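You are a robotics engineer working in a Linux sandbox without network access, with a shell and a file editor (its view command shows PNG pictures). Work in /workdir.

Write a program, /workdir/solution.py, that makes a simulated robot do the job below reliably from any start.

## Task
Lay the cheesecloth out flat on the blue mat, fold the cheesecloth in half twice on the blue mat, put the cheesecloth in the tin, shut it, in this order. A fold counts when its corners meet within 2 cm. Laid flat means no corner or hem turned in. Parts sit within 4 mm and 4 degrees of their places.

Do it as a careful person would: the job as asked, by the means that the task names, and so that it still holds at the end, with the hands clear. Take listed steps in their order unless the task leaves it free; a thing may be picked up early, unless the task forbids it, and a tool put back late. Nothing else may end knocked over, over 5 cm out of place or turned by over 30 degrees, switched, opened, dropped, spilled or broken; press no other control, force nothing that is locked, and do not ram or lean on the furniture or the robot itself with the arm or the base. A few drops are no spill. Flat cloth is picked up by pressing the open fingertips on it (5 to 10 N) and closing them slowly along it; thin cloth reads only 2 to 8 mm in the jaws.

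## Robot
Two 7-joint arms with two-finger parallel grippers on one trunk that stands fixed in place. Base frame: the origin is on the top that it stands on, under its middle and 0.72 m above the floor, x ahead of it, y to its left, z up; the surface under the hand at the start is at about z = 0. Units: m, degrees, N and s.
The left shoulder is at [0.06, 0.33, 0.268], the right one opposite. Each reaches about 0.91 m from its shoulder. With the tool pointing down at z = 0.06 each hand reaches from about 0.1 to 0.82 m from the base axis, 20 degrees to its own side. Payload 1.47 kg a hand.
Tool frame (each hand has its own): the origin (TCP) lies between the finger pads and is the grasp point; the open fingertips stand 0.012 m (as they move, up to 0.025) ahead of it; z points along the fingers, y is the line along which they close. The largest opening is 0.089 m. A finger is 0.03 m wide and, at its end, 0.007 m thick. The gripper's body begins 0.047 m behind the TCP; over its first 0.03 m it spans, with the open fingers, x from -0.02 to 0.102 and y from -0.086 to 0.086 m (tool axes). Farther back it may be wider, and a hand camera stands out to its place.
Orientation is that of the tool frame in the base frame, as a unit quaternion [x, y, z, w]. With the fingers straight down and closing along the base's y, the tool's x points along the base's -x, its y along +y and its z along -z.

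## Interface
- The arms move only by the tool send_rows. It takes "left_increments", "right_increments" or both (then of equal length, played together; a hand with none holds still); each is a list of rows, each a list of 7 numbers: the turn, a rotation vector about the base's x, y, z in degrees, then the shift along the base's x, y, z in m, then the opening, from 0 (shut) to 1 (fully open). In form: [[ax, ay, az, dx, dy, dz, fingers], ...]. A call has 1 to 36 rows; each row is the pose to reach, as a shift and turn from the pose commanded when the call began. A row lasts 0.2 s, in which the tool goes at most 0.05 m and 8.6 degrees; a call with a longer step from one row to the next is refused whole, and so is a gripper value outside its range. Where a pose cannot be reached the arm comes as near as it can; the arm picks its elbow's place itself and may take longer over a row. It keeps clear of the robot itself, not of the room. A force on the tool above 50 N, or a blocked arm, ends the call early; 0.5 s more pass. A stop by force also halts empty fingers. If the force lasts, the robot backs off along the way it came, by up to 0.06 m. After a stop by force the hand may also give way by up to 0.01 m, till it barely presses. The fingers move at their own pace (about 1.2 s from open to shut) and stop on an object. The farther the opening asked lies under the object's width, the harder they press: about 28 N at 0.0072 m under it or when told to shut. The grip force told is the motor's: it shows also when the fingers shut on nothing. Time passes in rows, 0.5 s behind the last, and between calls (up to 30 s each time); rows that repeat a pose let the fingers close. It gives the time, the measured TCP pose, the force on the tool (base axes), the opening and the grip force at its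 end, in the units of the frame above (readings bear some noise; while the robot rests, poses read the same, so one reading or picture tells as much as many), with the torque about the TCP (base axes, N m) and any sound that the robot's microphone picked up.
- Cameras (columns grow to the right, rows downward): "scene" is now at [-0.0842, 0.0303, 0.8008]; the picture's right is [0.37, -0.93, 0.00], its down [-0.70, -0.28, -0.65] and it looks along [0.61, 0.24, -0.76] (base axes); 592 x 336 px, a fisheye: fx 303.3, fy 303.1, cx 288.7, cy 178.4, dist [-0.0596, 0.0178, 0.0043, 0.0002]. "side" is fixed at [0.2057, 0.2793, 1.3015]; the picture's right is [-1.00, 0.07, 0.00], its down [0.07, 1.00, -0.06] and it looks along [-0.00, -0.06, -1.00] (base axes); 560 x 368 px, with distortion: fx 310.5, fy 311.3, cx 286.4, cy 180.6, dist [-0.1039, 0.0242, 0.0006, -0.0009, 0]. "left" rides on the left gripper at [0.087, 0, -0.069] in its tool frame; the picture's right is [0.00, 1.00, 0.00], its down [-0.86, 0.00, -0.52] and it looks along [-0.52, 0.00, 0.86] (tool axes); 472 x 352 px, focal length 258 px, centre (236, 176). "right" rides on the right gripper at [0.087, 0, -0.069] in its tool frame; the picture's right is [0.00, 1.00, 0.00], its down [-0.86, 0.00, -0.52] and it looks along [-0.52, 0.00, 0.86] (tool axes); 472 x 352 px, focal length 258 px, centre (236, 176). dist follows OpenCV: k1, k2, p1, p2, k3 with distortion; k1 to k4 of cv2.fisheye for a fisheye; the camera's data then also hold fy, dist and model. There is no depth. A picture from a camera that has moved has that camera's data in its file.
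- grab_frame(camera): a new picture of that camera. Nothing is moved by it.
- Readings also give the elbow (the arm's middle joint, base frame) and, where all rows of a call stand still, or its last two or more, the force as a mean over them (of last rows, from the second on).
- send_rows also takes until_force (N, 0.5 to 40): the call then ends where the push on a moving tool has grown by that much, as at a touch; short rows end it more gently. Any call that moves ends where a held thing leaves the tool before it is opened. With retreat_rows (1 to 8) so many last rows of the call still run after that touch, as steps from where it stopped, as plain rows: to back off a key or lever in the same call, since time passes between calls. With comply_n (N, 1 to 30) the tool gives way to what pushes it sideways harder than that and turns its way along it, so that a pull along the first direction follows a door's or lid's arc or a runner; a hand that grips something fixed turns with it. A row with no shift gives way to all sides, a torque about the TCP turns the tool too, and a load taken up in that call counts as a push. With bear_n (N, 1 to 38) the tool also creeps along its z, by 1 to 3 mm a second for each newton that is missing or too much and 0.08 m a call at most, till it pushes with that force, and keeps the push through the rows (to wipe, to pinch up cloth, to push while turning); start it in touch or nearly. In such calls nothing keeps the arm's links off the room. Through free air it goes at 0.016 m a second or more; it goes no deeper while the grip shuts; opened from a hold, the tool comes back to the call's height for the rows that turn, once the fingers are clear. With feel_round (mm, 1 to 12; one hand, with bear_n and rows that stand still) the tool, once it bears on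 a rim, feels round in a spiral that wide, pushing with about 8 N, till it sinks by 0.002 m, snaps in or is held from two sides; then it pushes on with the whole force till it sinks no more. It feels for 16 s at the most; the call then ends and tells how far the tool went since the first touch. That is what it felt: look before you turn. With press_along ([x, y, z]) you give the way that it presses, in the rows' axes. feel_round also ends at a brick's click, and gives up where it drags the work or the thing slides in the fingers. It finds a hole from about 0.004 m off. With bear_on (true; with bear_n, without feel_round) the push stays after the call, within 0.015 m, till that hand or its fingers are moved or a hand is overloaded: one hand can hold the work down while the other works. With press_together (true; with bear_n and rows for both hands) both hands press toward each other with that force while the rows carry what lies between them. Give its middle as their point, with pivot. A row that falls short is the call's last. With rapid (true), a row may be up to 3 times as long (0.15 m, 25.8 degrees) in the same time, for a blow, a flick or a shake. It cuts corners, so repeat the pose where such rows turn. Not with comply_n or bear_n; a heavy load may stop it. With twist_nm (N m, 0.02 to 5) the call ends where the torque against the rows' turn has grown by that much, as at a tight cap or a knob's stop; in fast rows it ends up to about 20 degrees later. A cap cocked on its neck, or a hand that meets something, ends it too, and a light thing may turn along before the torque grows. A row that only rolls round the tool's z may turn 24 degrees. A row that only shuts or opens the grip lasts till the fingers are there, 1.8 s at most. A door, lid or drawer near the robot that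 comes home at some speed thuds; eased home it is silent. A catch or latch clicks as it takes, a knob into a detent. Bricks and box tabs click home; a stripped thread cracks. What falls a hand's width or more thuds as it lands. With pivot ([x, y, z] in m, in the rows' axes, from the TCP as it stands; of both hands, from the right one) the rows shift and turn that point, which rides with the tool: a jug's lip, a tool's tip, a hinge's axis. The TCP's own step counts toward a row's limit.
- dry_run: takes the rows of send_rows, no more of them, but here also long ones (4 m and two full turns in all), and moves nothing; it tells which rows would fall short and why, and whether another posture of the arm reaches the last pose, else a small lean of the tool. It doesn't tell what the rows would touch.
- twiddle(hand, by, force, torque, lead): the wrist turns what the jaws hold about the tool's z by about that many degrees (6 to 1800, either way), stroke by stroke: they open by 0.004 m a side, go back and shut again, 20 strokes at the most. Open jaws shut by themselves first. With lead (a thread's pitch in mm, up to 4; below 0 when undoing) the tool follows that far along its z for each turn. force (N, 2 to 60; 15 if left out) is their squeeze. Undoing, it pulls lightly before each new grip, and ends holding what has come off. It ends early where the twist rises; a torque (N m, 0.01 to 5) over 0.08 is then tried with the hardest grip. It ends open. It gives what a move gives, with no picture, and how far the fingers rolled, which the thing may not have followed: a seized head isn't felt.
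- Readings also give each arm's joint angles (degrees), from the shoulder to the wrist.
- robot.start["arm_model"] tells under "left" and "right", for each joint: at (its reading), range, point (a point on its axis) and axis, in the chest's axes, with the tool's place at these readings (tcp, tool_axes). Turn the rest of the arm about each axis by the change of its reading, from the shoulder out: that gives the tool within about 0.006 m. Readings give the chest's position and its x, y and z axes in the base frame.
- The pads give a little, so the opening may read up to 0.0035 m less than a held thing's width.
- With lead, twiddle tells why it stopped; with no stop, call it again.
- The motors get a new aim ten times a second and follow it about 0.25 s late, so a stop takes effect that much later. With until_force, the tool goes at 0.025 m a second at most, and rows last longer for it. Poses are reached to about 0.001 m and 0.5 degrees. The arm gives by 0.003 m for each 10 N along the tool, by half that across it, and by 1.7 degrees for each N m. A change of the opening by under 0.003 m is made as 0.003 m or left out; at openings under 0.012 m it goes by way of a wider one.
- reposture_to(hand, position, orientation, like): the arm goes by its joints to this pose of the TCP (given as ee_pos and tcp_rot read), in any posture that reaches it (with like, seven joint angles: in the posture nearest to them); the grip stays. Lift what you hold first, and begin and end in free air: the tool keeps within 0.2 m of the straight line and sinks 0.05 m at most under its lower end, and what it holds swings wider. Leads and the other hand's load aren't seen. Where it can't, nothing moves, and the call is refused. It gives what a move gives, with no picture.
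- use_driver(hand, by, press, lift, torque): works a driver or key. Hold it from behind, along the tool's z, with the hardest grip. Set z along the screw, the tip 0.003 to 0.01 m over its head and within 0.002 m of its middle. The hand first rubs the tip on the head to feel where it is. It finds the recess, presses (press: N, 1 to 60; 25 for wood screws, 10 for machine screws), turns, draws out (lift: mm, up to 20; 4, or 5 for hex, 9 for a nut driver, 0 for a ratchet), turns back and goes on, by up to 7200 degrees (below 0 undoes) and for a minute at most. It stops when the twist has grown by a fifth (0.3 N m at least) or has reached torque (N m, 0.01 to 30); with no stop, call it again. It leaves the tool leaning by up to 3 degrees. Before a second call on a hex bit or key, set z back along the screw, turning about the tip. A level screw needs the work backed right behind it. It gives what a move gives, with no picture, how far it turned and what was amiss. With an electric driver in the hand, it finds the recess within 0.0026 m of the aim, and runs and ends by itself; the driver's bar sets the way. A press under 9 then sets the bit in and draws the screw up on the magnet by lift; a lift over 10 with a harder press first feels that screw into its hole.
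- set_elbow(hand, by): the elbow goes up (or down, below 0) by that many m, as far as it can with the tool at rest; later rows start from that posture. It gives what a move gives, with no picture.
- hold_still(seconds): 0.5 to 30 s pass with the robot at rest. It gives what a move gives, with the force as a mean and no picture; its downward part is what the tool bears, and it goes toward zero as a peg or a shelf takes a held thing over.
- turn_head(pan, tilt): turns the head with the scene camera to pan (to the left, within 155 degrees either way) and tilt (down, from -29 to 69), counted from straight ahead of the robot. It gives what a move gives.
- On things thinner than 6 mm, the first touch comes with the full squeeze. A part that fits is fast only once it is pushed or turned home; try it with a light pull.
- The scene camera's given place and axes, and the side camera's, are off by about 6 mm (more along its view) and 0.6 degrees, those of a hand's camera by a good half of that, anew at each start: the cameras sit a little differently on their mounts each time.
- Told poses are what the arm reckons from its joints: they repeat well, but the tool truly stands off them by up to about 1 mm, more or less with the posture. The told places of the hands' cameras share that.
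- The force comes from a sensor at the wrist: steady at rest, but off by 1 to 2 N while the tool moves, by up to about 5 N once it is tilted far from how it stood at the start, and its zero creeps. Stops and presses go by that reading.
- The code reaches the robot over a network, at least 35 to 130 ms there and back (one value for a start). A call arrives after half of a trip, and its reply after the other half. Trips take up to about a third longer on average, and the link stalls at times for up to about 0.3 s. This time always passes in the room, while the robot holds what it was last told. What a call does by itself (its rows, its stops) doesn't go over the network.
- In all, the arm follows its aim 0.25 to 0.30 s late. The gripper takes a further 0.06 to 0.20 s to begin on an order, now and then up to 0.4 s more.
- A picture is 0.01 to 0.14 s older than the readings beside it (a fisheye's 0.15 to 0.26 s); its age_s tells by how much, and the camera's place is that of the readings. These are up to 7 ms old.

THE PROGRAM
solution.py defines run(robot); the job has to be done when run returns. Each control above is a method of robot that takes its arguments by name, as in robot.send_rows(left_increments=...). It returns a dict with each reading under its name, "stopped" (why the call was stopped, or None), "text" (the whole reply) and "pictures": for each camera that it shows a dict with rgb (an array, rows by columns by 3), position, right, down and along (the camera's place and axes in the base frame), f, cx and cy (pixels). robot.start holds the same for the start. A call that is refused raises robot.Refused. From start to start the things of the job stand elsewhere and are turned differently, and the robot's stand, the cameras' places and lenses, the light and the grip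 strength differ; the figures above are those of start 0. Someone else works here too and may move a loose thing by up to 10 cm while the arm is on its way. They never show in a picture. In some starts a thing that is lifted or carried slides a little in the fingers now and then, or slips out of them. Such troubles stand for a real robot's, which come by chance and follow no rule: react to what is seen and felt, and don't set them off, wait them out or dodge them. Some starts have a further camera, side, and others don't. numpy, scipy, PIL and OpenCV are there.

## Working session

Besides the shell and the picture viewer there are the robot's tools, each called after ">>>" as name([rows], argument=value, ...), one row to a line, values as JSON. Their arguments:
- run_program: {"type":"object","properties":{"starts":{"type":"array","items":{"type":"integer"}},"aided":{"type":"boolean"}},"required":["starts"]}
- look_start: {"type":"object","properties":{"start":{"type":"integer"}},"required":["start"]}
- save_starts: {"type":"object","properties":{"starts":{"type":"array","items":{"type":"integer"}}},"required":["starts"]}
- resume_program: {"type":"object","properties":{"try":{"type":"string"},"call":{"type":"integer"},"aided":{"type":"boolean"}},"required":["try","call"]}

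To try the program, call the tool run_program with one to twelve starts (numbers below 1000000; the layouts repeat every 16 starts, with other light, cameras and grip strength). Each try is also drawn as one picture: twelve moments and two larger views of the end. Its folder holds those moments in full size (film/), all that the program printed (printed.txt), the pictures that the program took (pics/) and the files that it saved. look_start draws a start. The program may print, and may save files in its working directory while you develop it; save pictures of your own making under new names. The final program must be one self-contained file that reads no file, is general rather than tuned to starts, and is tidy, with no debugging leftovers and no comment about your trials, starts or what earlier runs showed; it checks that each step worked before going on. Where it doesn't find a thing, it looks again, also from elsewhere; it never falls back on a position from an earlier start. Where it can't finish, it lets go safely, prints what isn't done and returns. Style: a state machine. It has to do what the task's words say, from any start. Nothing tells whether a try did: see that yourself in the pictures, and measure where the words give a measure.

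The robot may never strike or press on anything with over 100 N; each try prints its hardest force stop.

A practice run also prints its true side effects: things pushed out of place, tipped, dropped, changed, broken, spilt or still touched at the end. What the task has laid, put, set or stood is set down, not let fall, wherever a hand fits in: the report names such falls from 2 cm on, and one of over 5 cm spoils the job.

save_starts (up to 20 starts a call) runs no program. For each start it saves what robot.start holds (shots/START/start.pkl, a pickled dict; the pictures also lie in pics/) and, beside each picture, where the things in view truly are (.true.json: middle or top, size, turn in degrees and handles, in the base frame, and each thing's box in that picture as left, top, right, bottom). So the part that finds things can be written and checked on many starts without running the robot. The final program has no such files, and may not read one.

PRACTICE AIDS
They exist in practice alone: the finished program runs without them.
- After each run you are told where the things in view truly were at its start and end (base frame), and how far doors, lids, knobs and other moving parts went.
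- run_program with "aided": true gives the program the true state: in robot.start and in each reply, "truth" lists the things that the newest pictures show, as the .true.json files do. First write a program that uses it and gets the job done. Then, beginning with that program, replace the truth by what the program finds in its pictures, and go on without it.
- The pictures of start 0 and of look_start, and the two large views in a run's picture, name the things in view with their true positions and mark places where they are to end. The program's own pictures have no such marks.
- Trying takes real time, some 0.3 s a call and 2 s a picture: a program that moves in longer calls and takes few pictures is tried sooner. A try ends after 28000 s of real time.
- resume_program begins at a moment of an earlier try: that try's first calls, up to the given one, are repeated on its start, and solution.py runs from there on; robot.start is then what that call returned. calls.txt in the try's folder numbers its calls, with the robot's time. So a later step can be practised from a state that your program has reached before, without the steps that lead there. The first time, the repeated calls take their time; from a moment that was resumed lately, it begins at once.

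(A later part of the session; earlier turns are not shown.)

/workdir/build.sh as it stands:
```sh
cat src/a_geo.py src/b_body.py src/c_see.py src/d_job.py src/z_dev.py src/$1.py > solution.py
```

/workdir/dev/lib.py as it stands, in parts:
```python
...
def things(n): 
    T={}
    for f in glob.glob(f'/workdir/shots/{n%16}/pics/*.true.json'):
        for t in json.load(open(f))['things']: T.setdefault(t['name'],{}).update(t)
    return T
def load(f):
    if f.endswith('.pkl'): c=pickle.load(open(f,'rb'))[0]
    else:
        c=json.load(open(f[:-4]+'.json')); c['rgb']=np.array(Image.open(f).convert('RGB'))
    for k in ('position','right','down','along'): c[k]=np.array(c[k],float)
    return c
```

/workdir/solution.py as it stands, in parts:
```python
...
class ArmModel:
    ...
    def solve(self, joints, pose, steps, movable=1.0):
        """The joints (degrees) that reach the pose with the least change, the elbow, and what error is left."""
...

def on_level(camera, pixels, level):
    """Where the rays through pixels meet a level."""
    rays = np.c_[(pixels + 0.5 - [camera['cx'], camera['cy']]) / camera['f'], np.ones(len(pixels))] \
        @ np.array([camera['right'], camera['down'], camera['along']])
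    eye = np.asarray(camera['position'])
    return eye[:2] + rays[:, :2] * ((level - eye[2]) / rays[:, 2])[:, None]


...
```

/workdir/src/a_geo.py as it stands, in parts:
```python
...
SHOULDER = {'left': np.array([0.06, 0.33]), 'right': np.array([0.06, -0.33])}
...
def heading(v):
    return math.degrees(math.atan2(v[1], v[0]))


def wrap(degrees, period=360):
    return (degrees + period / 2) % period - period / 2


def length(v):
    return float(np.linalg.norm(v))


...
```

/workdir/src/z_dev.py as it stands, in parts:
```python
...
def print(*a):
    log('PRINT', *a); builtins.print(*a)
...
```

```bash
cd /workdir && sed -n 420,520p src/d_job.py; cat src/z_dev.py src/x4.py dev/mock.py dev/lib.py dev/t5.py
```

```text
        self.cloth_at = np.array([scene.edge_x - 0.17, scene.mat_low[1] + 0.05])
        fingers.carry(*({'left': body.eased('left', p, -180)} for p in ([*place, 0.33], [*self.cloth_at, 0.33], [*self.cloth_at, 0.03])))
        fingers.let_go(['left'])
        return self.assess

    def take_lid(self):
        body, scene = self.body, self.scene
        lid = self.lid = scene.find_lid(self.lid)
        pose = Pose.tips_at([*lid.middle, lid.top], -155 + wrap(lid.yaw + 155, 180))
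        body.hover({'left': pose}, 0.45, 0.06)
        bars = scene.bars(scene.shelf_view(scene.camera('left'), lid.top + 0.02))
        if not any(abs(cross(bar.middle - lid.middle, unit(lid.yaw))) < 0.006 and length(bar.middle - lid.middle) < 0.02 for bar in bars):
            raise Setback('the lid is not where it was')
        body.move({'left': pose.moved(0.012 * UP)}, speed=0.1)
        if not body.move({'left': pose.moved(-0.016 * UP)}, speed=0.02, until_force=4):
            raise Setback('the lid was not felt')
        touch = body.pose('left')
        body.move({'left': touch.moved(0.005 * UP)})
        body.set_grips({'left': 0.0})
        if not 0.006 < body.gap('left') < 0.02:
            body.set_grips({'left': 0.45})
            raise Setback('the handle was missed')
        lid.top = touch.tips[2] + 0.003
        self.lid_rest = body.pose('left')
        return self.shut

    def shut(self):
        body, tin, rest = self.body, self.tin, self.lid_rest
        yaw = (-90 if rest.yaw > -200 else -270) + tin.yaw
        seat = Pose([*tin.middle, rest.pos[2] + LID_SHUT - self.lid.top], yaw)
        over = seat.moved(0.04 * UP)
        raised = Pose([*rest.pos[:2], over.pos[2]], rest.yaw)
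        clear = Pose((raised.pos + over.pos) / 2 + [0, 0.04, 0], (rest.yaw + yaw) / 2)
        body.move({'left': [raised, clear, over, seat.moved(0.024 * UP)]}, speed=0.12)
        body.move({'left': seat.moved(-0.012 * UP)}, speed=0.02, until_force=6)
        if body.pose('left').pos[2] > seat.pos[2] + 0.006:
            body.call('send_rows', left_increments=[[0] * 7] * 5, bear_n=12, feel_round=6)
        body.call('send_rows', left_increments=[[0] * 7] * 5, bear_n=15)
        body.set_grips({'left': 0.45})
        self.lid_rest = None
        body.withdraw(['left'])
        return self.check_shut

    def check_shut(self):
        lid = self.lid = self.scene.find_lid(self.tin)
        if length(lid.middle - self.tin.middle) > 0.005 or abs(wrap(lid.yaw - self.tin.yaw, 90)) > 3 or lid.top > LID_SHUT + 0.009:
            raise Setback('the lid does not sit on the tin')
        self.stage = SHUT
        print('The cloth lies folded in the shut tin.')
        return None

    # ---- setbacks

    def free_hands(self):
        """Sets down what the hands hold and lifts them clear."""
        body, fingers = self.body, self.fingers
        holding = [hand for hand in HANDS if fingers.holds(hand)]
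        for hand in HANDS:
            if hand not in holding and body.pose(hand).tips[2] < 0.12:
                body.withdraw([hand])
        if holding and self.lid_rest:
            rest, high = self.lid_rest, max(body.pose('left').pos[2], self.lid_rest.pos[2] + 0.075)
            body.move({'left': [Pose([*body.pose('left').pos[:2], high], body.pose('left').yaw),
                                Pose([*rest.pos[:2], high], rest.yaw), rest.moved(0.02 * UP)]}, speed=0.12)
            body.move({'left': rest.moved(-0.01 * UP)}, speed=0.02, until_force=4)
        elif holding:
            for hand in set(HANDS) - set(holding):
                if body.pose(hand).tips[2] > 0.05:
                    body.park(hand)
            here = {hand: body.pose(hand) for hand in holding}
            middle = np.mean([pose.tips for pose in here.values()], axis=0)
            low = middle[2] < 0.04 and middle[0] < self.scene.edge_x and middle[1] < self.scene.mat_high[1]
            place = middle[:2] if low else np.array([self.scene.edge_x - 0.16, np.clip(middle[1], -0.1, self.scene.mat_low[1] + 0.15)])
            heights = [0.015] if low else [max(middle[2], 0.2), 0.03]
            body.move({h: [body.eased(h, [*(p.tips[:2] - middle[:2] + place), z], p.yaw) for z in heights] for h, p in here.items()})
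            self.cloth_at = place
        self.lid_rest = None
        if holding:
            fingers.let_go(holding, 0.45)

    def recover(self):
        self.free_hands()
        if not self.surveyed:
            return self.survey
        return self.take_lid if self.stage == STOWED else self.assess

    def give_up(self):
        try:
            self.free_hands()
        except Setback as setback:
            print(f'give_up: {setback}')
            self.body.set_grips(dict.fromkeys(HANDS, 0.5))
        print('Not done: ' + ', '.join(STEPS[self.stage:]))
        return None


def run(robot):
    Job(robot).run()


import time, pickle, os, traceback, builtins, re, functools
np.set_printoptions(precision=4, suppress=True, linewidth=200)
T0 = time.time()
def log(*a):
    with open('log.txt', 'a') as F: builtins.print(*a, file=F)
def print(*a):
    log('PRINT', *a); builtins.print(*a)
def start_no(): return int(re.search(r'start(\d+)', os.getcwd()).group(1))
def truth(body, name, key=None):
    for t in body.now.get('truth') or []:
        if t['name'] == name and (key is None or key in t): return t
STATE = ['']
_call = Body.call
_n = [0]
def call(self, control, **a):
    t = self.now['time']
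    r = _call(self, control, **a)
    extra = [l[:200] for l in r['text'].split('\n') if not l.startswith(('time', 'left_', 'right_', 'chest', 'head', 'right joints', 'left joints', 'taken', 'hardest', 'stops so'))]
    who = '<'.join(f.name for f in traceback.extract_stack()[-2:-8:-1] if f.name not in ('play', '<module>', 'wrapped', 'run'))
    with open('moves.txt', 'a') as F:
        builtins.print(f"{self.now['time']:.1f} +{self.now['time']-t:.1f} {control} {who}", *[f"| {h[0]} {self.pose(h).tips} {self.pose(h).yaw:.0f} {self.pose(h).lean.round(0)} g{self.gap(h)*1e3:.1f} J{np.array(self.joints(h)).round(0).astype(int).tolist()} F{self.now[h+'_ft_force']}" for h in HANDS if h + '_increments' in a or a.get('hand') == h], *extra, file=F)
    if extra and control != 'dry_run' and 'as much as was asked' not in str(extra): log(f"{self.now['time']:.1f} note", extra)
    if control == 'grab_frame':
        _n[0] += 1
        job = JOB[0]
        extra = dict(mount=job.scene.mount.get(a['camera']), wood=job.scene.wood.get(a['camera']), edge_x=job.scene.edge_x, mat=(job.scene.mat_low, job.scene.mat_high))
        pickle.dump((r['pictures'][a['camera']], {k: v for k, v in self.now.items() if k not in ('pictures', 'arm_model')}, extra), open(f"p{_n[0]:03d}_{STATE[0]}_{a['camera']}.pkl", 'wb'))
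        c = truth(self, 'cheesecloth') or {}
        l, t = truth(self, 'tin lid') or {}, truth(self, 'tin', 'centre') or {}
        if STATE[0] in ('take_lid', 'shut', 'check_shut') or 'lid' in STATE[0]: log(f"{self.now['time']:.1f} pic {_n[0]} {STATE[0]} lid {l.get('centre')} {l.get('yaw')} {l.get('tilt')} tin {t.get('centre')} {t.get('yaw')}")
        elif STATE[0] != 'survey': log(f"{self.now['time']:.1f} pic {_n[0]} {STATE[0]} own {c.get('own_corners')} open {c.get('lies_open')} top {c.get('top_z')}")
    return r
Body.call = call
JOB = [None]
Corner.__repr__ = lambda s: f'C({s.tip} ang {s.angle:.0f} out {heading(s.out):.0f} run {s.runs[0]*1e3:.0f},{s.runs[1]*1e3:.0f} sc {s.score:.2f})'
Box.__repr__ = lambda s: f'B({s.middle} yaw {s.yaw:.1f} {s.length:.4f} x {s.width:.4f} top {s.top:.4f})'
def hook(cls, name, before=None, after=None):
    f = getattr(cls, name)
    @functools.wraps(f)
    def wrapped(self, *a, **k):
        if before: before(self, *a)
        r = f(self, *a, **k)
        if after: after(self, r, *a)
        return r
    setattr(cls, name, wrapped)
def snap(tag, cam):
    s = STATE[0]; STATE[0] = tag; JOB[0].body.picture(cam); STATE[0] = s
for _name in ('survey assess draw_out halve take_side_corner lay smooth fold_once fold_twice stow check_stowed fetch_back take_lid shut check_shut recover give_up').split():
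    def _b(self, _name=_name): STATE[0] = _name; log(f"{self.body.now['time']:.1f} == {_name} (stage {self.stage}; call {len(open('moves.txt').readlines()) if os.path.exists('moves.txt') else 0})")
    if hasattr(Job, _name): hook(Job, _name, _b)
def _cloth(self, c, *a):
    if c is None: return log('     no cloth')
    b = c.box(); y = wrap(b.yaw, 90); tips = np.array([c.tip_toward(unit(y + t)) for t in (135, -135, -45, 45)])
    log(f'     {b} fill {c.area/b.length/b.width:.3f} sight {c.in_sight.mean():.2f} sides {np.linalg.norm(tips - np.roll(tips, 1, 0), axis=1).round(3)}')
    if STATE[0] in ('halve', 'take_side_corner') or JOB[0].stage == HEAP:
        for x in c.corners[:3]: log('    ', x)
hook(Scene, 'cloth', after=_cloth); hook(Scene, 'cloth_in_tin', after=_cloth)
hook(Scene, 'calibrate', after=lambda s, r, h, *a: log('     calib', h, r, (s.mount[h][:3] * 1e3).round(1), np.degrees(s.mount[h][3:]).round(2), 'wood', round(s.wood[h], 3), 'edge', s.edge_x))
hook(Scene, 'spot_tin', after=lambda s, r, *a: log('     tin', r)); hook(Scene, 'spot_lid', after=lambda s, r, *a: log('     lid', r))
hook(Fingers, 'stretch', after=lambda s, r, *a: log(f'     span {r:.3f}'))
hook(Fingers, 'pinch', after=lambda s, r, spots: log('     pinch', {h: s.body.gap(h) for h in spots}))
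hook(Fingers, 'scoop', after=lambda s, r, h, *a: (log('     scoop', s.body.gap(h)), snap('scooped', h)))
hook(Job, '__init__', after=lambda s, r, *a: (JOB.__setitem__(0, s), setup(s)))
_run = run
def run(robot):
    try: _run(robot)
    except Exception: log(traceback.format_exc()); print(traceback.format_exc()[-400:])
    print(STATE, round(time.time() - T0))

def setup(job):
    job.MOST_SETBACKS = 2
    job.take2, job.take4, job.side4 = [(0.021, 0.026, 0), (0.018, 0.022, 0), (0.021, 0.026, 90), (0.018, 0.03, 0), (0.024, 0.022, 90), (0.021, 0.026, 0)][start_no() % 6]
hook(Fingers, 'let_go', before=lambda s, hands, *a: STATE[0] in ('fold_twice', 'stow') and snap('land', 'left'))
"""kinematic stand-in for the robot: replays pictures, checks that the program runs"""
import sys,pickle,os,numpy as np,glob
from scipy.spatial.transform import Rotation
src=open('/workdir/solution.py').read(); G={'__name__':'sol'}; 
import types; mod=types.ModuleType('sol'); sys.modules['sol']=mod; G=mod.__dict__; exec(src,G)
n=int(sys.argv[1]); os.makedirs(f'/tmp/mock_start{n}',exist_ok=True); os.chdir(f'/tmp/mock_start{n}')
for f in glob.glob('*'): os.remove(f)
import json
class R:
    class Refused(Exception): pass
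    def __init__(s):
        s.start=pickle.load(open(f'/workdir/shots/{n%16}/start.pkl','rb')); s.start['truth']=json.load(open(f'/workdir/shots/{n%16}/pics/000_scene.true.json'))['things']
        s.now=dict(s.start); s.m={h:G['ArmModel'](h,s.start['arm_model'][h],np.array(s.start['chest position'])) for h in G['HANDS']}
        s.pics=sys.argv[2:]
    def rep(s,dt): s.now['time']+=dt; return {**s.now,'text':'','stopped':None,'pictures':{}}
    def set(s,h,p,r,like=None):
        P=types.SimpleNamespace(pos=p,rot=r); s.now[h+'_joint angles']=s.m[h].solve(like or s.now[h+'_joint angles'],P,8)[0].tolist()
        s.now[h+'_ee_pos']=p.tolist(); s.now[h+'_tcp_rot']=r.as_quat().tolist()
    def send_rows(s,**a):
        for h in G['HANDS']:
            rows=a.get(h+'_increments')
            if not rows: continue
            assert len(rows)<=36; p0=np.array(s.now[h+'_ee_pos']); r0=Rotation.from_quat(s.now[h+'_tcp_rot']); last=(p0,r0)
            for row in rows:
                p,r=p0+row[3:6],Rotation.from_rotvec(row[:3],degrees=True)*r0
                assert np.linalg.norm(p-last[0])<=0.05 and np.degrees((r*last[1].inv()).magnitude())<=8.6 and 0<=row[6]<=1,row
                s.set(h,p,r); last=(p,r); s.now[h+'_finger_gap']=max(0.003,row[6]*0.0887)
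            k=len(rows)
        return s.rep(k*0.2+0.6)
    def reposture_to(s,hand,position,orientation,like): s.set(hand,np.array(position),Rotation.from_quat(orientation),like); return s.rep(3)
    def turn_head(s,**a): return s.rep(1)
    def dry_run(s,**a): return {**s.rep(0.1),'text':'every row is in reach'}
    def grab_frame(s,camera):
        import cv2
        r=s.rep(0.1)
        if camera=='scene': r['pictures']={camera:s.start['pictures']['scene']}; return r
        rot=Rotation.from_quat(s.now[camera+'_tcp_rot']); cam=dict(position=np.array(s.now[camera+'_ee_pos'])+rot.apply([0.087,0,-0.069]),right=rot.apply([0,1,0]),down=rot.apply([-0.856,0,-0.517]),along=rot.apply([-0.517,0,0.856]),f=258.4,cx=236,cy=176)
        T={t['name']:t for t in s.start['truth']}; m=np.array(T['blue mat']['top'][:2]); img=np.zeros((352,472,3),np.uint8); img[:]=(170,140,95)
        def poly(p,c): cv2.fillPoly(img,[(G['project'](cam,np.c_[p,np.full(len(p),0.003)])*16).clip(-1e5,1e5).astype(np.int32)],c,cv2.LINE_AA,4)
        sq=np.array([[1,1],[-1,1],[-1,-1],[1,-1]]); poly(m+sq*[0.19,0.2],(55,85,150))
        st=G['STATE'][0]; far=m[0]+0.19; x=np.clip(far-0.12,0.32,0.38); A=np.array(T['cheesecloth']['own_corners'][3][:2]); U=G['unit']; d=G['heading'](A-T['cheesecloth']['centre'][:2])
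        c=m+[0.033,-0.04]
        shape={'draw_out':np.array([A,A+0.11*U(d+135),A+0.2*U(d+160),A+0.22*U(d+180),A+0.2*U(d+200),A+0.11*U(d+225)]),'halve':np.array([[x,-0.27],[x+0.09,0.0],[x,0.09],[x-0.09,0]]),
          'take_side_corner':np.array([[far,-0.21],[far,0.18],[far-0.21,-0.02]]),'inspect':c+sq*0.145,'fold1':c+[0.07,0]+sq*[0.072,0.145]}.get(st,c+[0.07,-0.07]+sq*0.072)
        poly(shape,(190,180,140)); cam['rgb']=img; r['pictures']={camera:cam}
        if st in('inspect','mid'): T['cheesecloth'].update(lies_open=1,own_corners=np.c_[c+[0.1*(st=='mid'),0]+sq*0.145,np.zeros(4)].tolist())
        return r
G['run'](R())
import sys,types,pickle,glob,json,numpy as np,cv2
from PIL import Image
mod=types.ModuleType('sol'); sys.modules['sol']=mod
exec(''.join(open(f'/workdir/src/{f}.py').read() for f in ('a_geo','b_body','c_see','d_job')),mod.__dict__)
globals().update({k:v for k,v in mod.__dict__.items() if not k.startswith('__')})
np.set_printoptions(precision=4,suppress=True,linewidth=200)
def things(n): 
    T={}
    for f in glob.glob(f'/workdir/shots/{n%16}/pics/*.true.json'):
        for t in json.load(open(f))['things']: T.setdefault(t['name'],{}).update(t)
    return T
def load(f):
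    if f.endswith('.pkl'): c=pickle.load(open(f,'rb'))[0]
    else:
        c=json.load(open(f[:-4]+'.json')); c['rgb']=np.array(Image.open(f).convert('RGB'))
    for k in ('position','right','down','along'): c[k]=np.array(c[k],float)
    return c
from lib import *
import re
for f in sorted(glob.glob('/workdir/runs/01[012]_start*/p*.pkl')):
    if not re.search('inspect|fold1|fold2',f): continue
    n=int(re.search(r'start(\d+)',f).group(1)); m=np.array(things(n)['blue mat']['top'][:2])
    c=load(f); r=mat_rim(c)
    v=TopView(c,0.004,(0,-0.5),(m[0]+.22,m[1]+.22)); cl=Cloth.find(v,r[1],True)
    if not cl: print(f,'none'); continue
    mid,yaw,L,W=max(blobs(v,cl.mask),key=lambda b:b[2]); u,w=unit(yaw),unit(yaw+90)
    gaps=[np.linalg.norm(cl.edge-(mid+a*u*L/2+b*w*W/2),axis=1).min() for a in(1,-1) for b in (1,-1)]
    b=v.blue[cl.mask]-r[1]; val=v.warp(c['rgb'].max(2))[cl.mask]
    print(f[14:],'wood',round(r[1],2),'cloth',np.percentile(b,[2,50,98]).round(2),'val',int(np.median(val)),'| box',round(L,3),round(W,3),'fill',round(cl.area/L/W,3),'gaps',(np.array(gaps)*1e3).round(),'sight',cl.in_sight.mean().round(2))
```

View /workdir/start0/pics/000_scene.png

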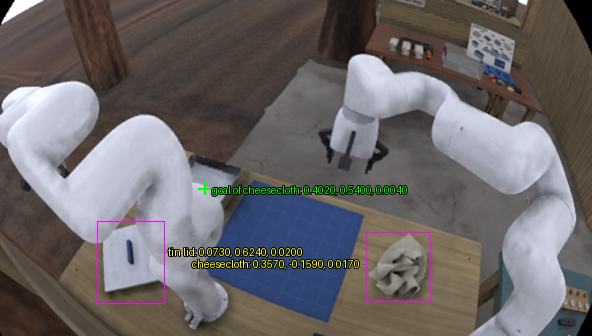

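View /workdir/start0/pics/000_side.png

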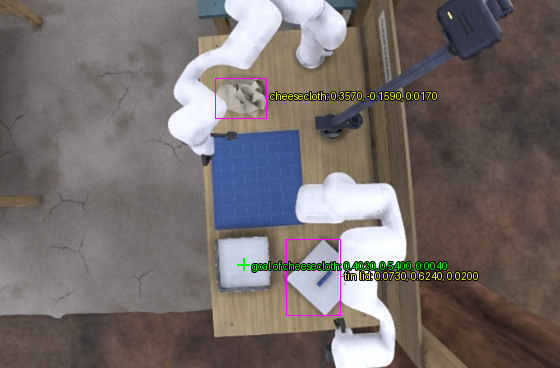

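```bash
cd /workdir && cat > dev/mock.py <<'EOF'
"""kinematic stand-in for the robot: draws rough pictures, checks that the program runs"""
import sys,pickle,os,numpy as np,glob,json,types,cv2
from scipy.spatial.transform import Rotation
src=open('/workdir/solution.py').read()
mod=types.ModuleType('sol'); sys.modules['sol']=mod; G=mod.__dict__; exec(src,G)
n=int(sys.argv[1]); os.makedirs(f'/tmp/mock_start{n}',exist_ok=True); os.chdir(f'/tmp/mock_start{n}')
for f in glob.glob('*'): os.remove(f)
T={}
for f in glob.glob(f'/workdir/shots/{n%16}/pics/*.true.json'):
    for t in json.load(open(f))['things']: T.setdefault(t['name'],{}).update(t)
U=G['unit']; m=np.array(T['blue mat']['top'][:2]); far=m[0]+0.19
tin=m+[0.077,0.34]
LID={'c':np.array(T['tin lid']['centre'][:2]) if 'tin lid' in T else np.array([0.05,0.62]),'yaw':T.get('tin lid',{}).get('yaw',30),'top':0.018}
class R:
    class Refused(Exception): pass
    def __init__(s):
        s.start=pickle.load(open(f'/workdir/shots/{n%16}/start.pkl','rb')); s.start['truth']=[]
        s.now=dict(s.start); s.m={h:G['ArmModel'](h,s.start['arm_model'][h],np.array(s.start['chest position'])) for h in G['HANDS']}
    def rep(s,dt,stopped=None): s.now['time']+=dt; return {**s.now,'text':'','stopped':stopped,'pictures':{}}
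    def set(s,h,p,r,like=None):
        P=types.SimpleNamespace(pos=p,rot=r); s.now[h+'_joint angles']=s.m[h].solve(like or s.now[h+'_joint angles'],P,8)[0].tolist()
        s.now[h+'_ee_pos']=p.tolist(); s.now[h+'_tcp_rot']=r.as_quat().tolist()
    def send_rows(s,**a):
        st=G['STATE'][0]; stopped=None
        for h in G['HANDS']:
            rows=a.get(h+'_increments')
            if not rows: continue
            if 'until_force' in a: rows=rows[:max(1,len(rows)*2//3)]; stopped='touch'
            assert len(rows)<=36; p0=np.array(s.now[h+'_ee_pos']); r0=Rotation.from_quat(s.now[h+'_tcp_rot']); last=(p0,r0)
            for row in rows:
                p,r=p0+row[3:6],Rotation.from_rotvec(row[:3],degrees=True)*r0
                assert np.linalg.norm(p-last[0])<=0.05 and np.degrees((r*last[1].inv()).magnitude())<=8.6 and 0<=row[6]<=1,row
                s.set(h,p,r); last=(p,r); s.now[h+'_finger_gap']=max(0.011 if st in('take_lid','shut') else 0.003,row[6]*0.0887)
            k=len(rows)
        return s.rep(k*0.2+0.6,stopped)
    def reposture_to(s,hand,position,orientation,like): s.set(hand,np.array(position),Rotation.from_quat(orientation),like); return s.rep(3)
    def grab_frame(s,camera):
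        r=s.rep(0.1); job=G['JOB'][0]; st=G['STATE'][0]
        rot=Rotation.from_quat(s.now[camera+'_tcp_rot']); cam=dict(position=np.array(s.now[camera+'_ee_pos'])+rot.apply([0.087,0,-0.069]),right=rot.apply([0,1,0]),down=rot.apply([-0.856,0,-0.517]),along=rot.apply([-0.517,0,0.856]),f=258.4,cx=236,cy=176)
        v,u=np.mgrid[:352*2,:472*2]; px=np.c_[u.ravel(),v.ravel()]/2-0.25; img=np.zeros((len(px),3),np.uint8); img[:]=(120,120,125)
        def poly(p,c,z=0.003):
            q=G['on_level'](cam,px,z); p=np.array(p); s_=np.array([G['cross'](b-a,q-a) for a,b in zip(p,np.roll(p,-1,0))])
            img[((s_>0).all(0)|(s_<0).all(0))]=c
        sq=np.array([[1,1],[-1,1],[-1,-1],[1,-1]]); rs=lambda c,y,a,b: c+(sq*[a,b])@np.array([U(y),U(y+90)])
        poly(rs([far+.03-1,0],0,1,2),(170,140,95),0); poly(m+sq*[0.19,0.2],(55,85,150))
        x=np.clip(far-0.12,0.32,0.38); A=np.array(T['cheesecloth']['own_corners'][3][:2]); d=G['heading'](A-T['cheesecloth']['centre'][:2])
        c=np.array([max(far-0.022-0.149,0.16+0.125),m[1]-0.025])
        shape={'halve':np.array([[x,-0.27],[x+0.09,0.0],[x,0.09],[x-0.09,0]]),
          'take_side_corner':np.array([[far,-0.21],[far,0.18],[far-0.21,-0.02]])}.get(st)
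        if shape is None: shape=[np.array([A,A+0.11*U(d+135),A+0.2*U(d+160),A+0.22*U(d+180),A+0.2*U(d+200),A+0.11*U(d+225)]),c+sq*0.149,[far-.11,c[1]]+sq*[0.075,0.149],[far-.11,c[1]+.075]+sq*0.076,0][min(job.stage,3)]
        intin=st in('check_stowed','take_lid','shut','check_shut')
        if not intin: poly(shape,(190,180,140),0.004)
        poly(tin+sq*0.107,(175,178,185),0.05)
        if intin: poly(tin+sq*0.076,(190,180,140),0.014)
        L=LID if st!='check_shut' else {'c':tin,'yaw':90,'top':0.053}
        poly(rs(L['c'],L['yaw'],.112,.112),(175,178,185),L['top']); poly(rs(L['c'],L['yaw'],.04,.007),(30,70,160),L['top']+0.02)
        cam['rgb']=cv2.resize(img.reshape(704,944,3),(472,352),interpolation=cv2.INTER_AREA); r['pictures']={camera:cam}
        return r
G['run'](R())
EOF
sh build.sh x4; time python3 dev/mock.py 0; cat /tmp/mock_start0/log.txt
```

```text
The cloth lies folded in the shut tin.
['check_shut'] 19
0.0 == survey (stage 0; call 0)
3.0 note ['']
6.0 note ['']
6.1 note ['']
8.3 note ['']
8.4 note ['']
11.4 note ['']
11.5 note ['']
14.5 note ['']
14.6 note ['']
     calib right (array([ 0.1345, -0.0003]), array([0.5153, 0.4007])) [ 0.2 -0.   0.2] [ 0.01 -0.05  0.  ] wood -0.469 edge None
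17.6 note ['']
20.6 note ['']
20.7 note ['']
23.7 note ['']
23.8 note ['']
26.8 note ['']
26.9 note ['']
29.9 note ['']
30.0 note ['']
     calib left (array([ 0.1346, -0.0003]), array([0.5152, 0.4009])) [ 0.2 -0.1  0.2] [ 0.01 -0.05 -0.02] wood -0.469 edge 0.5440930032503523
30.0 == assess (stage 0; call 18)
33.0 note ['']
34.4 note ['']
34.5 note ['']
34.5 pic 9 assess own None open None top None
     B([ 0.3696 -0.1591] yaw 133.4 0.1809 x 0.1803 top 0.0000) fill 0.748 sight 1.00 sides [0.159 0.158 0.11  0.109]
     C([ 0.4966 -0.163 ] ang 90 out -2 run 116,116 sc 1.00)
     C([ 0.3116 -0.0895] ang 120 out 123 run 80,116 sc 0.06)
     C([ 0.3073 -0.2252] ang 121 out -127 run 116,80 sc 0.05)
34.5 == draw_out (stage 0; call 21)
37.5 note ['']
38.3 note ['']
39.5 note ['']
41.9 note ['']
42.7 note ['']
     pinch {'right': 0.003}
46.1 note ['']
49.9 note ['']
49.9 == halve (stage 0; call 28)
52.9 note ['']
53.0 note ['']
53.0 pic 10 halve own None open None top None
     B([ 0.3541 -0.0798] yaw 71.6 0.3355 x 0.1695 top 0.0000) fill 0.568 sight 1.00 sides [0.125 0.35  0.003 0.279]
     C([0.38  0.089] ang 90 out 90 run 130,130 sc 1.00)
     C([ 0.2905 -0.0005] ang 116 out 167 run 301,130 sc 0.12)
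     C([ 0.4694 -0.0004] ang 117 out 13 run 130,301 sc 0.11)
54.4 note ['']
55.6 note ['']
58.0 note ['']
58.8 note ['']
     pinch {'left': 0.003}
60.6 note ['']
62.8 note ['']
     span 0.370
64.4 note ['']
67.8 note ['']
69.4 note ['']
70.6 note ['']
70.6 == take_side_corner (stage 0; call 40)
72.6 note ['']
72.7 note ['']
72.7 pic 11 take_side_corner own None open None top None
     B([ 0.4693 -0.0527] yaw 135.0 0.2786 x 0.1846 top 0.0000) fill 0.686 sight 0.86 sides [0.158 0.183 0.276 0.173]
     C([ 0.3052 -0.0196] ang 84 out 180 run 301,195 sc 0.90)
     C([ 0.5139 -0.2089] ang 48 out -67 run 256,285 sc 0.00)
73.9 note ['']
75.1 note ['']
77.5 note ['']
78.3 note ['']
     pinch {'left': 0.003}
78.3 == lay (stage 0; call 46)
80.7 note ['']
82.5 note ['']
     span 0.248
84.5 note ['']
89.1 note ['']
90.3 note ['']
92.7 note ['']
93.9 note ['']
93.9 == assess (stage 1; call 53)
96.9 note ['']
98.9 note ['']
99.0 note ['']
99.0 pic 12 assess own None open None top None
     B([0.344 0.175] yaw 90.0 0.2960 x 0.2960 top 0.0000) fill 1.006 sight 1.00 sides [0.294 0.294 0.294 0.295]
99.0 == fold_once (stage 1; call 56)
101.2 note ['']
104.2 note ['']
105.0 note ['']
106.2 note ['']
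108.6 note ['']
109.4 note ['']
     pinch {'left': 0.003, 'right': 0.003}
111.2 note ['']
112.6 note ['']
     span 0.301
114.6 note ['']
117.6 note ['']
119.2 note ['']
120.4 note ['']
120.4 == assess (stage 2; call 68)
123.4 note ['']
126.4 note ['']
127.2 note ['']
127.3 note ['']
127.3 pic 13 assess own None open None top None
     B([0.405 0.175] yaw 90.0 0.2960 x 0.1480 top 0.0000) fill 1.009 sight 0.98 sides [0.144 0.295 0.145 0.293]
127.3 == fold_twice (stage 2; call 72)
129.3 note ['']
129.4 note ['']
129.4 pic 14 fold_twice own None open None top None
     B([0.405 0.137] yaw 90.0 0.2200 x 0.1480 top 0.0000) fill 0.847 sight 0.75 sides [0.163 0.219 0.146 0.146]
130.8 note ['']
133.6 note ['']
134.4 note ['']
     scoop 0.003
134.5 note ['']
134.5 pic 15 scooped own None open None top None
137.9 note ['']
138.0 note ['']
138.0 pic 16 fold_twice own None open None top None
     B([0.405 0.25 ] yaw 90.0 0.1500 x 0.1500 top 0.0000) fill 1.013 sight 1.00 sides [0.148 0.149 0.148 0.149]
140.0 note ['']
140.1 note ['']
140.1 pic 17 land own None open None top None
141.7 note ['']
143.1 note ['']
143.1 == assess (stage 3; call 84)
144.3 note ['']
144.4 note ['']
144.4 pic 18 assess own None open None top None
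     B([0.405 0.25 ] yaw 90.0 0.1500 x 0.1500 top 0.0000) fill 1.013 sight 1.00 sides [0.148 0.149 0.148 0.149]
144.4 == stow (stage 3; call 86)
147.4 note ['']
147.5 note ['']
147.5 pic 19 stow own None open None top None
     tin (B([0.402  0.5404] yaw 90.0 0.2150 x 0.2140 top 0.0000), B([0.402 0.54 ] yaw -0.0 0.2156 x 0.2156 top 0.0000))
150.5 note ['']
151.3 note ['']
151.4 note ['']
151.4 pic 20 stow own None open None top None
     B([0.405 0.25 ] yaw 90.0 0.1500 x 0.1500 top 0.0000) fill 1.013 sight 1.00 sides [0.148 0.149 0.148 0.149]
152.8 note ['']
155.6 note ['']
156.4 note ['']
     scoop 0.003
156.5 note ['']
156.5 pic 21 scooped own None open None top None
159.3 note ['']
163.1 note ['']
167.3 note ['']
167.4 note ['']
167.4 pic 22 land own None open None top None
169.0 note ['']
170.2 note ['']
170.2 == check_stowed (stage 3; call 101)
173.2 note ['']
174.0 note ['']
174.1 note ['']
174.1 pic 23 check_stowed own None open None top None
     tin (B([0.4015 0.5399] yaw 0.0 0.2150 x 0.2140 top 0.0000), B([0.402  0.5402] yaw -0.0 0.2158 x 0.2158 top 0.0000))
174.2 note ['']
174.2 pic 24 check_stowed own None open None top None
     B([0.402  0.5397] yaw 180.0 0.1500 x 0.1490 top 0.0000) fill 1.004 sight 1.00 sides [0.147 0.148 0.146 0.147]
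174.2 == take_lid (stage 4; call 105)
177.2 note ['']
177.3 note ['']
177.3 pic 25 take_lid lid None None None tin None None
     lid (B([0.0724 0.623 ] yaw 43.3 0.0843 x 0.0169 top 0.0000), B([0.073  0.6242] yaw 43.0 0.2240 x 0.2240 top 0.0200))
179.3 note ['']
179.4 note ['']
179.4 pic 26 take_lid lid None None None tin None None
180.6 note ['']
182.0 note ['']
182.8 note ['']
183.6 note ['']
183.6 == shut (stage 4; call 113)
188.2 note ['']
190.0 note ['']
191.6 note ['']
192.4 note ['']
193.6 note ['']
193.6 == check_shut (stage 4; call 118)
194.8 note ['']
194.9 note ['']
194.9 pic 27 check_shut lid None None None tin None None
     lid (B([0.402  0.5399] yaw 90.0 0.0820 x 0.0160 top 0.0000), B([0.4019 0.5401] yaw 90.0 0.2240 x 0.2240 top 0.0545))
PRINT The cloth lies folded in the shut tin.
PRINT ['check_shut'] 19
real	0m19.933s
user	0m23.330s
sys	0m0.877s
```

```bash
cd /workdir && sed -i "s/if not l.startswith((/if l and not l.startswith((/" src/z_dev.py && sh build.sh x4 && export OMP_NUM_THREADS=1 && (seq 0 15 | xargs -P2 -I{} sh -c 'python3 dev/mock.py {} 2>&1 | tail -5 | tr "\n" " " | sed "s/^/{}: /"; echo')
```

```text
1: The cloth lies folded in the shut tin. ['check_shut'] 14 
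0: The cloth lies folded in the shut tin. ['check_shut'] 14 
2: halve: the right arm cannot go straight to [ 0.19 -0.17  0.28] halve: the right arm cannot go straight to [ 0.19 -0.17  0.28] Not done: lay the cloth out flat, fold it once, fold it again, put it in the tin, shut the tin ['give_up'] 5 
3: The cloth lies folded in the shut tin. ['check_shut'] 14 
4: The cloth lies folded in the shut tin. ['check_shut'] 14 
5: The cloth lies folded in the shut tin. ['check_shut'] 16 
6: take_lid: the left arm cannot go straight to [0.1  0.54 0.06] take_lid: the left arm cannot go straight to [0.1  0.54 0.06] Not done: shut the tin ['give_up'] 16 
7: The cloth lies folded in the shut tin. ['check_shut'] 15 
8: The cloth lies folded in the shut tin. ['check_shut'] 16 
9: stow: the left arm cannot go straight to [0.33 0.54 0.23] stow: the left arm cannot go straight to [0.33 0.54 0.23] Not done: put it in the tin, shut the tin ['give_up'] 12 
10: The cloth lies folded in the shut tin. ['check_shut'] 15 
11: The cloth lies folded in the shut tin. ['check_shut'] 14 
12: The cloth lies folded in the shut tin. ['check_shut'] 16 
13: stow: the left arm cannot go straight to [0.28 0.49 0.24] stow: the left arm cannot go straight to [0.28 0.49 0.24] Not done: put it in the tin, shut the tin ['give_up'] 14 
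14: The cloth lies folded in the shut tin. ['check_shut'] 14 
15: The cloth lies folded in the shut tin. ['check_shut'] 13 
```

```bash
cd /workdir && for n in 2 6 9 13; do echo "--- $n"; grep -n "PRINT" /tmp/mock_start$n/log.txt | head -1; t=$(grep -B3 -m1 "PRINT" /tmp/mock_start$n/log.txt | head -3); echo "$t"; grep -m1 -B4 "recover" /tmp/mock_start$n/moves.txt | cut -c1-330; done
```

```text
--- 2
20:PRINT halve: the right arm cannot go straight to [ 0.19 -0.17  0.28]
     C([0.2556 0.0003] ang 117 out 167 run 301,130 sc 0.11)
     pinch {'left': 0.003}
     span 0.370
57.2 +2.4 send_rows rub<pinch<take_with_left<halve | l [0.3791 0.038  0.007 ] -135 [ 0. -0.] g3.0 J[51, 14, -8, 137, 4, 29, 85] F[0.0, 0.0, 0.0]
58.0 +0.8 send_rows move<pinch<take_with_left<halve | l [0.3791 0.038  0.032 ] -135 [0. 0.] g3.0 J[51, 10, -8, 136, 3, 33, 86] F[0.0, 0.0, 0.0]
59.8 +1.8 send_rows move<carry<halve | l [0.35  0.145 0.26 ] -135 [-0. -0.] g3.0 J[47, -27, -12, 133, -6, 74, 83] F[0.0, 0.0, 0.0] | r [ 0.35  -0.145  0.26 ] -135 [0. 0.] g3.0 J[8, -28, 20, 132, 10, 75, -22] F[0.0, 0.0, 0.0]
62.0 +2.2 send_rows move<stretch<halve | l [0.35  0.185 0.26 ] -135 [-0. -0.] g3.0 J[45, -31, -14, 135, -8, 75, 80] F[0.0, 0.0, 0.0] | r [ 0.35  -0.185  0.26 ] -135 [0. 0.] g3.0 J[7, -32, 15, 135, 8, 75, -27] F[0.0, 0.0, 0.0]
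64.0 +2.0 send_rows move<free_hands<recover | l [0.3341 0.185  0.03  ] -135 [-0.  0.] g3.0 J[46, -10, -19, 161, -7, 29, 78] F[0.0, 0.0, 0.0] | r [ 0.3341 -0.185   0.03  ] -135 [0. 0.] g3.0 J[6, -10, 23, 161, 9, 29, -23] F[0.0, 0.0, 0.0]
--- 6
72:PRINT take_lid: the left arm cannot go straight to [0.1  0.54 0.06]
179.7 pic 27 take_lid lid None None None tin None None
     lid (B([0.097  0.5339] yaw 104.0 0.0844 x 0.0170 top 0.0000), B([0.0968 0.5351] yaw 104.0 0.2240 x 0.2240 top 0.0197))
181.4 pic 28 take_lid lid None None None tin None None
179.6 +1.0 send_rows move<go<look<search<find_lid | l [0.0969 0.5227 0.2667] -90 [-0. 15.] g88.7 J[-79, -77, 3, 159, 0, 84, 12] F[0.0, 0.0, 0.0]
179.7 +0.1 grab_frame picture<camera<look<search<find_lid<take_lid
181.3 +1.6 send_rows move<hover<take_lid | l [0.0968 0.5351 0.0797] -76 [0. 0.] g39.9 J[-83, -49, 5, 177, 4, 52, 21] F[0.0, 0.0, 0.0]
181.4 +0.1 grab_frame picture<camera<take_lid
182.6 +1.2 send_rows move<withdraw<free_hands<recover | l [0.0968 0.5351 0.1697] -76 [ 0. -0.] g39.9 J[-84, -57, 4, 165, 3, 72, 21] F[0.0, 0.0, 0.0]
--- 9
55:PRINT stow: the left arm cannot go straight to [0.33 0.54 0.23]
     B([0.405 0.25 ] yaw 90.0 0.1500 x 0.1500 top 0.0000) fill 1.013 sight 1.00 sides [0.148 0.149 0.148 0.149]
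     scoop 0.003
158.5 pic 21 scooped own None open None top None
157.6 +2.8 send_rows scoop<stow | l [0.45  0.25  0.011] -90 [-7. -0.] g3.0 J[11, 12, 0, 137, 2, 38, 99] F[0.0, 0.0, 0.0]
158.4 +0.8 send_rows move<scoop<stow | l [0.45  0.25  0.041] -90 [-7. -0.] g3.0 J[11, 8, 0, 136, 2, 43, 99] F[0.0, 0.0, 0.0]
158.5 +0.1 grab_frame picture<snap<<lambda><stow
161.3 +2.8 send_rows move<carry<stow | l [0.36  0.25  0.209] -90 [-5.  1.] g3.0 J[13, -27, 2, 141, 1, 71, 104] F[0.0, 0.0, 0.0]
163.5 +2.2 send_rows move<free_hands<recover | l [0.3841 0.1497 0.03  ] -90 [0. 0.] g3.0 J[17, 1, 12, 149, 0, 30, 119] F[0.0, 0.0, 0.0]
--- 13
55:PRINT stow: the left arm cannot go straight to [0.28 0.49 0.24]
     B([0.3555 0.2   ] yaw 0.0 0.1510 x 0.1500 top 0.0000) fill 1.006 sight 1.00 sides [0.148 0.149 0.148 0.148]
     scoop 0.003
160.1 pic 21 scooped own None open None top None
159.2 +2.8 send_rows scoop<stow | l [0.408 0.2   0.011] -90 [-8.  0.] g3.0 J[20, 9, -1, 141, 5, 38, 105] F[0.0, 0.0, 0.0]
160.0 +0.8 send_rows move<scoop<stow | l [0.408 0.2   0.041] -90 [-8.  0.] g3.0 J[20, 4, -1, 141, 4, 43, 106] F[0.0, 0.0, 0.0]
160.1 +0.1 grab_frame picture<snap<<lambda><stow
162.9 +2.8 send_rows move<carry<stow | l [0.318 0.2   0.217] -90 [-4.  2.] g3.0 J[23, -32, 3, 143, 2, 74, 115] F[0.0, 0.0, 0.0]
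165.1 +2.2 send_rows move<free_hands<recover | l [0.3341 0.0997 0.03  ] -90 [0. 0.] g3.0 J[26, -1, 15, 152, 1, 29, 130] F[0.0, 0.0, 0.0]
```

```bash
cd /workdir/dev && python3 - <<'EOF'
from lib import *
s=pickle.load(open('/workdir/shots/0/start.pkl','rb'))
print(s['arm_model']['left'])
for n in range(16):
    T=things(n); l=T.get('tin lid'); m=np.array(T['blue mat']['top'][:2])
    if l: 
        d=np.array(l['centre'][:2])-SHOULDER['left']; print(n,m,l['centre'],l['yaw'],'dist',round(length(d),3),'az',round(heading(d)),'bar-vs-radial',round(wrap(l['yaw']-heading(d),180)), 'to tin', (np.array(l['centre'][:2])-m-[.077,.34]).round(3))
    else: print(n,m,None)
print(things(0)['tin lid'],things(0).get('tin'))
EOF
cd ..; cat runs/*/moves.txt 2>/dev/null | grep -o "J\[[^]]*\]" | awk -F, '{print $4+0}' | sort -n | tail -5 | tr '\n' ' '; grep -rh -i "fall short\|fell short\|itself" runs/*/log.txt runs/*/printed.txt 2>/dev/null | cut -c1-260 | sort | uniq -c | sort -rn | head -20
```

```text
{'at': [-85.22, -15.26, -3.13, 116.28, -0.9, 78.99, 92.0], 'range': [[-175.0, 175.0], [-116.0, 118.0], [-175.0, 175.0], [-3.0, 181.0], [-175.0, 175.0], [-95.0, 178.0], [-175.0, 175.0]], 'point': [[0.06, 0.33, 0.0], [0.06, 0.33, 0.0], [0.0536, 0.2531, 0.2827], [0.0549, 0.3038, 0.2965], [0.0655, 0.6546, 0.307], [0.0655, 0.6546, 0.307], [0.068, 0.7305, 0.21]], 'axis': [[0.0, 0.0, -1.0], [-0.9965, 0.0833, 0.0], [0.0219, 0.2624, -0.9647], [-0.9994, 0.0306, -0.0144], [-0.0328, -0.981, 0.1914], [-0.9994, 0.0337, 0.0011], [0.0011, 0.0003, 1.0]], 'slides': [False, False, False, False, False, False, False], 'tcp': [0.0678, 0.7305, 0.0602], 'tool_axes': [[-1.0, -0.0012, 0.0011], [-0.0012, 1.0, -0.0003], [-0.0011, -0.0003, -1.0]]}
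0 [0.325 0.2  ] [0.073, 0.624, 0.02] 43.0 dist 0.294 az 87 bar-vs-radial -44 to tin [-0.329  0.084]
1 [0.225 0.25 ] [0.007, 0.719, 0.02] -37.0 dist 0.393 az 98 bar-vs-radial 45 to tin [-0.295  0.129]
2 [0.275 0.25 ] [0.025, 0.634, 0.02] 78.0 dist 0.306 az 97 bar-vs-radial -19 to tin [-0.327  0.044]
3 [0.275 0.25 ] [0.002, 0.628, 0.02] 73.0 dist 0.304 az 101 bar-vs-radial -28 to tin [-0.35   0.038]
4 [0.325 0.25 ] [-0.012, 0.582, 0.02] 94.0 dist 0.262 az 106 bar-vs-radial -12 to tin [-0.414 -0.008]
5 [0.325 0.25 ] [0.088, 0.622, 0.02] 164.0 dist 0.293 az 85 bar-vs-radial 79 to tin [-0.314  0.032]
6 [0.325 0.2  ] [0.097, 0.535, 0.02] 104.0 dist 0.208 az 80 bar-vs-radial 24 to tin [-0.305 -0.005]
7 [0.275 0.25 ] [0.025, 0.585, 0.02] 125.0 dist 0.257 az 98 bar-vs-radial 27 to tin [-0.327 -0.005]
8 [0.275 0.25 ] [0.004, 0.611, 0.02] -128.0 dist 0.287 az 101 bar-vs-radial -49 to tin [-0.348  0.021]
9 [0.325 0.2  ] [0.083, 0.559, 0.02] -63.0 dist 0.23 az 84 bar-vs-radial 33 to tin [-0.319  0.019]
10 [0.325 0.2  ] [0.108, 0.567, 0.02] 120.0 dist 0.242 az 79 bar-vs-radial 41 to tin [-0.294  0.027]
11 [0.325 0.2  ] [0.105, 0.593, 0.02] 138.0 dist 0.267 az 80 bar-vs-radial 58 to tin [-0.297  0.053]
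12 [0.225 0.25 ] [0.034, 0.649, 0.02] 82.0 dist 0.32 az 95 bar-vs-radial -13 to tin [-0.268  0.059]
13 [0.275 0.15 ] [0.044, 0.563, 0.02] 48.0 dist 0.234 az 94 bar-vs-radial -46 to tin [-0.308  0.073]
14 [0.325 0.15 ] [0.092, 0.561, 0.02] -90.0 dist 0.233 az 82 bar-vs-radial 8 to tin [-0.31   0.071]
15 [0.275 0.25 ] [0.039, 0.626, 0.02] -162.0 dist 0.297 az 94 bar-vs-radial -76 to tin [-0.313  0.036]
{'name': 'tin lid', 'centre': [0.073, 0.624, 0.02], 'size': [0.224, 0.224, 0.04], 'yaw': 43.0, 'tilt': 0, 'foot_top_z': [0.0, 0.04], 'box': [49, 0, 266, 185]} {'name': 'tin', 'top': [0.402, 0.54, 0.004], 'size': [0.208, 0.208], 'yaw': 90.0}
174 175 175 176 176       1 {'right': Pose([0.2425, 0.33, 0.0267],-180.0,[-30.0, 0.0])} -> right hand would fall short: row 4, 5 (row 4: the arm would meet the other arm; short by 0.006 m and 2.0 degrees; no clear posture reaches the last pose from here; it does with the tool turned by [
      1 {'right': Pose([0.2425, 0.33, 0.0267],-0.0,[-30.0, 0.0])} -> right hand would fall short: row 4, 5 (row 4: the arm would meet the other arm; short by 0.009 m and 2.0 degrees; no clear posture reaches the last pose from here; it does with the tool turned by [26
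      1 {'right': Pose([0.2025, 0.33, 0.0267],0.0,[-30.0, 0.0])} -> right hand would fall short: row 5 (row 5: the arm would meet the other arm; short by 0.053 m and 12.0 degrees; no clear posture reaches the last pose from here; it does with the tool turned by [13.0,
      1 {'right': Pose([0.2025, 0.33, 0.0267],-180.0,[-30.0, 0.0])} -> right hand would fall short: row 5 (row 5: the arm would meet the other arm; short by 0.053 m and 12.0 degrees; no clear posture reaches the last pose from here; it does with the tool turned by [13
      1 {'right': Pose([0.19, 0.33, 0.03],-90.0,[0.0, 0.0])} -> right hand would fall short: row 5 (row 5: the arm would meet the robot's body; short by 0.046 m and 0.0 degrees; no clear posture reaches the last pose from here)
      1 {'right': Pose([0.19, 0.33, 0.03],-270.0,[0.0, 0.0])} -> right hand would fall short: row 9 (row 9: the arm would meet the other arm; short by 0.045 m and 20.0 degrees; no clear posture reaches the last pose from here)
      1 {'right': Pose([0.19, 0.3175, 0.0267],-90.0,[0.0, 30.0])} -> right hand would fall short: row 4 (row 4: the arm would meet the robot's body; short by 0.024 m and 2.0 degrees; no clear posture reaches the last pose from here)
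      1 {'right': Pose([0.19, 0.3175, 0.0267],-270.0,[0.0, 30.0])} -> right hand would fall short: row 10 (row 10: the arm would meet the robot's body; short by 0.017 m and 8.0 degrees; no clear posture reaches the last pose from here)
      1 {'right': Pose([0.19, 0.3123, 0.0227],-90.0,[0.0, 45.0])} -> right hand would fall short: row 4 (row 4: the arm would meet the robot's body; short by 0.017 m and 2.0 degrees; no clear posture reaches the last pose from here)
      1 {'right': Pose([0.19, 0.3123, 0.0227],-270.0,[0.0, 45.0])} -> right hand would fall short: row 10 (row 10: the arm would meet the robot's body; short by 0.012 m and 6.0 degrees; no clear posture reaches the last pose from here)
      1 {'right': Pose([0.1626, 0.3174, 0.0226],-45.0,[-32.0, 32.0])} -> right hand would fall short: row 5 (row 5: the arm would meet the robot's body; short by 0.018 m and 3.0 degrees; no clear posture reaches the last pose from here)
      1 {'right': Pose([0.1626, 0.3174, 0.0226],-225.0,[-32.0, 32.0])} -> right hand would fall short: row 8 (row 8: the arm would meet the robot's body; short by 0.01 m and 3.0 degrees; no clear posture reaches the last pose from here)
      1 {'right': Pose([0.1625, 0.33, 0.0267],0.0,[-30.0, 0.0])} -> right hand would fall short: row 5 (row 5: the arm would meet the robot's body; short by 0.043 m and 9.0 degrees; no clear posture reaches the last pose from here; it does with the tool turned by [18.
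      1 {'right': Pose([0.1625, 0.29, 0.0267],0.0,[-30.0, 0.0])} -> right hand would fall short: row 5 (row 5: the arm would meet the robot's body; short by 0.019 m and 5.0 degrees; no clear posture reaches the last pose from here; it does with the tool turned by [9.0
      1 {'right': Pose([0.1588, 0.3212, 0.0267],-45.0,[-21.0, 21.0])} -> right hand would fall short: row 5 (row 5: the arm would meet the robot's body; short by 0.032 m and 4.0 degrees; no clear posture reaches the last pose from here)
      1 {'right': Pose([0.1588, 0.3212, 0.0267],-225.0,[-21.0, 21.0])} -> right hand would fall short: row 7 (row 7: the arm would meet the robot's body; short by 0.016 m and 5.0 degrees; no clear posture reaches the last pose from here)
      1 {'right': Pose([0.1588, 0.2812, 0.0267],-45.0,[-21.0, 21.0])} -> right hand would fall short: row 4 (row 4: the arm would meet the robot's body; short by 0.017 m and 3.0 degrees; no clear posture reaches the last pose from here; it does with the tool turned by
      1 {'right': Pose([0.15, 0.33, 0.03],-90.0,[0.0, 0.0])} -> right hand would fall short: row 5 (row 5: the arm would meet the other arm; short by 0.075 m and 0.0 degrees; no clear posture reaches the last pose from here)
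      1 {'right': Pose([0.15, 0.33, 0.03],-270.0,[0.0, 0.0])} -> right hand would fall short: row 8, 9 (row 8: the arm would meet the other arm; short by 0.016 m and 7.0 degrees; no clear posture reaches the last pose from here)
      1 {'right': Pose([0.15, 0.3175, 0.0267],-90.0,[0.0, 30.0])} -> right hand would fall short: row 5 (row 5: the arm would meet the robot's body; short by 0.058 m and 4.0 degrees; no clear posture reaches the last pose from here)
```

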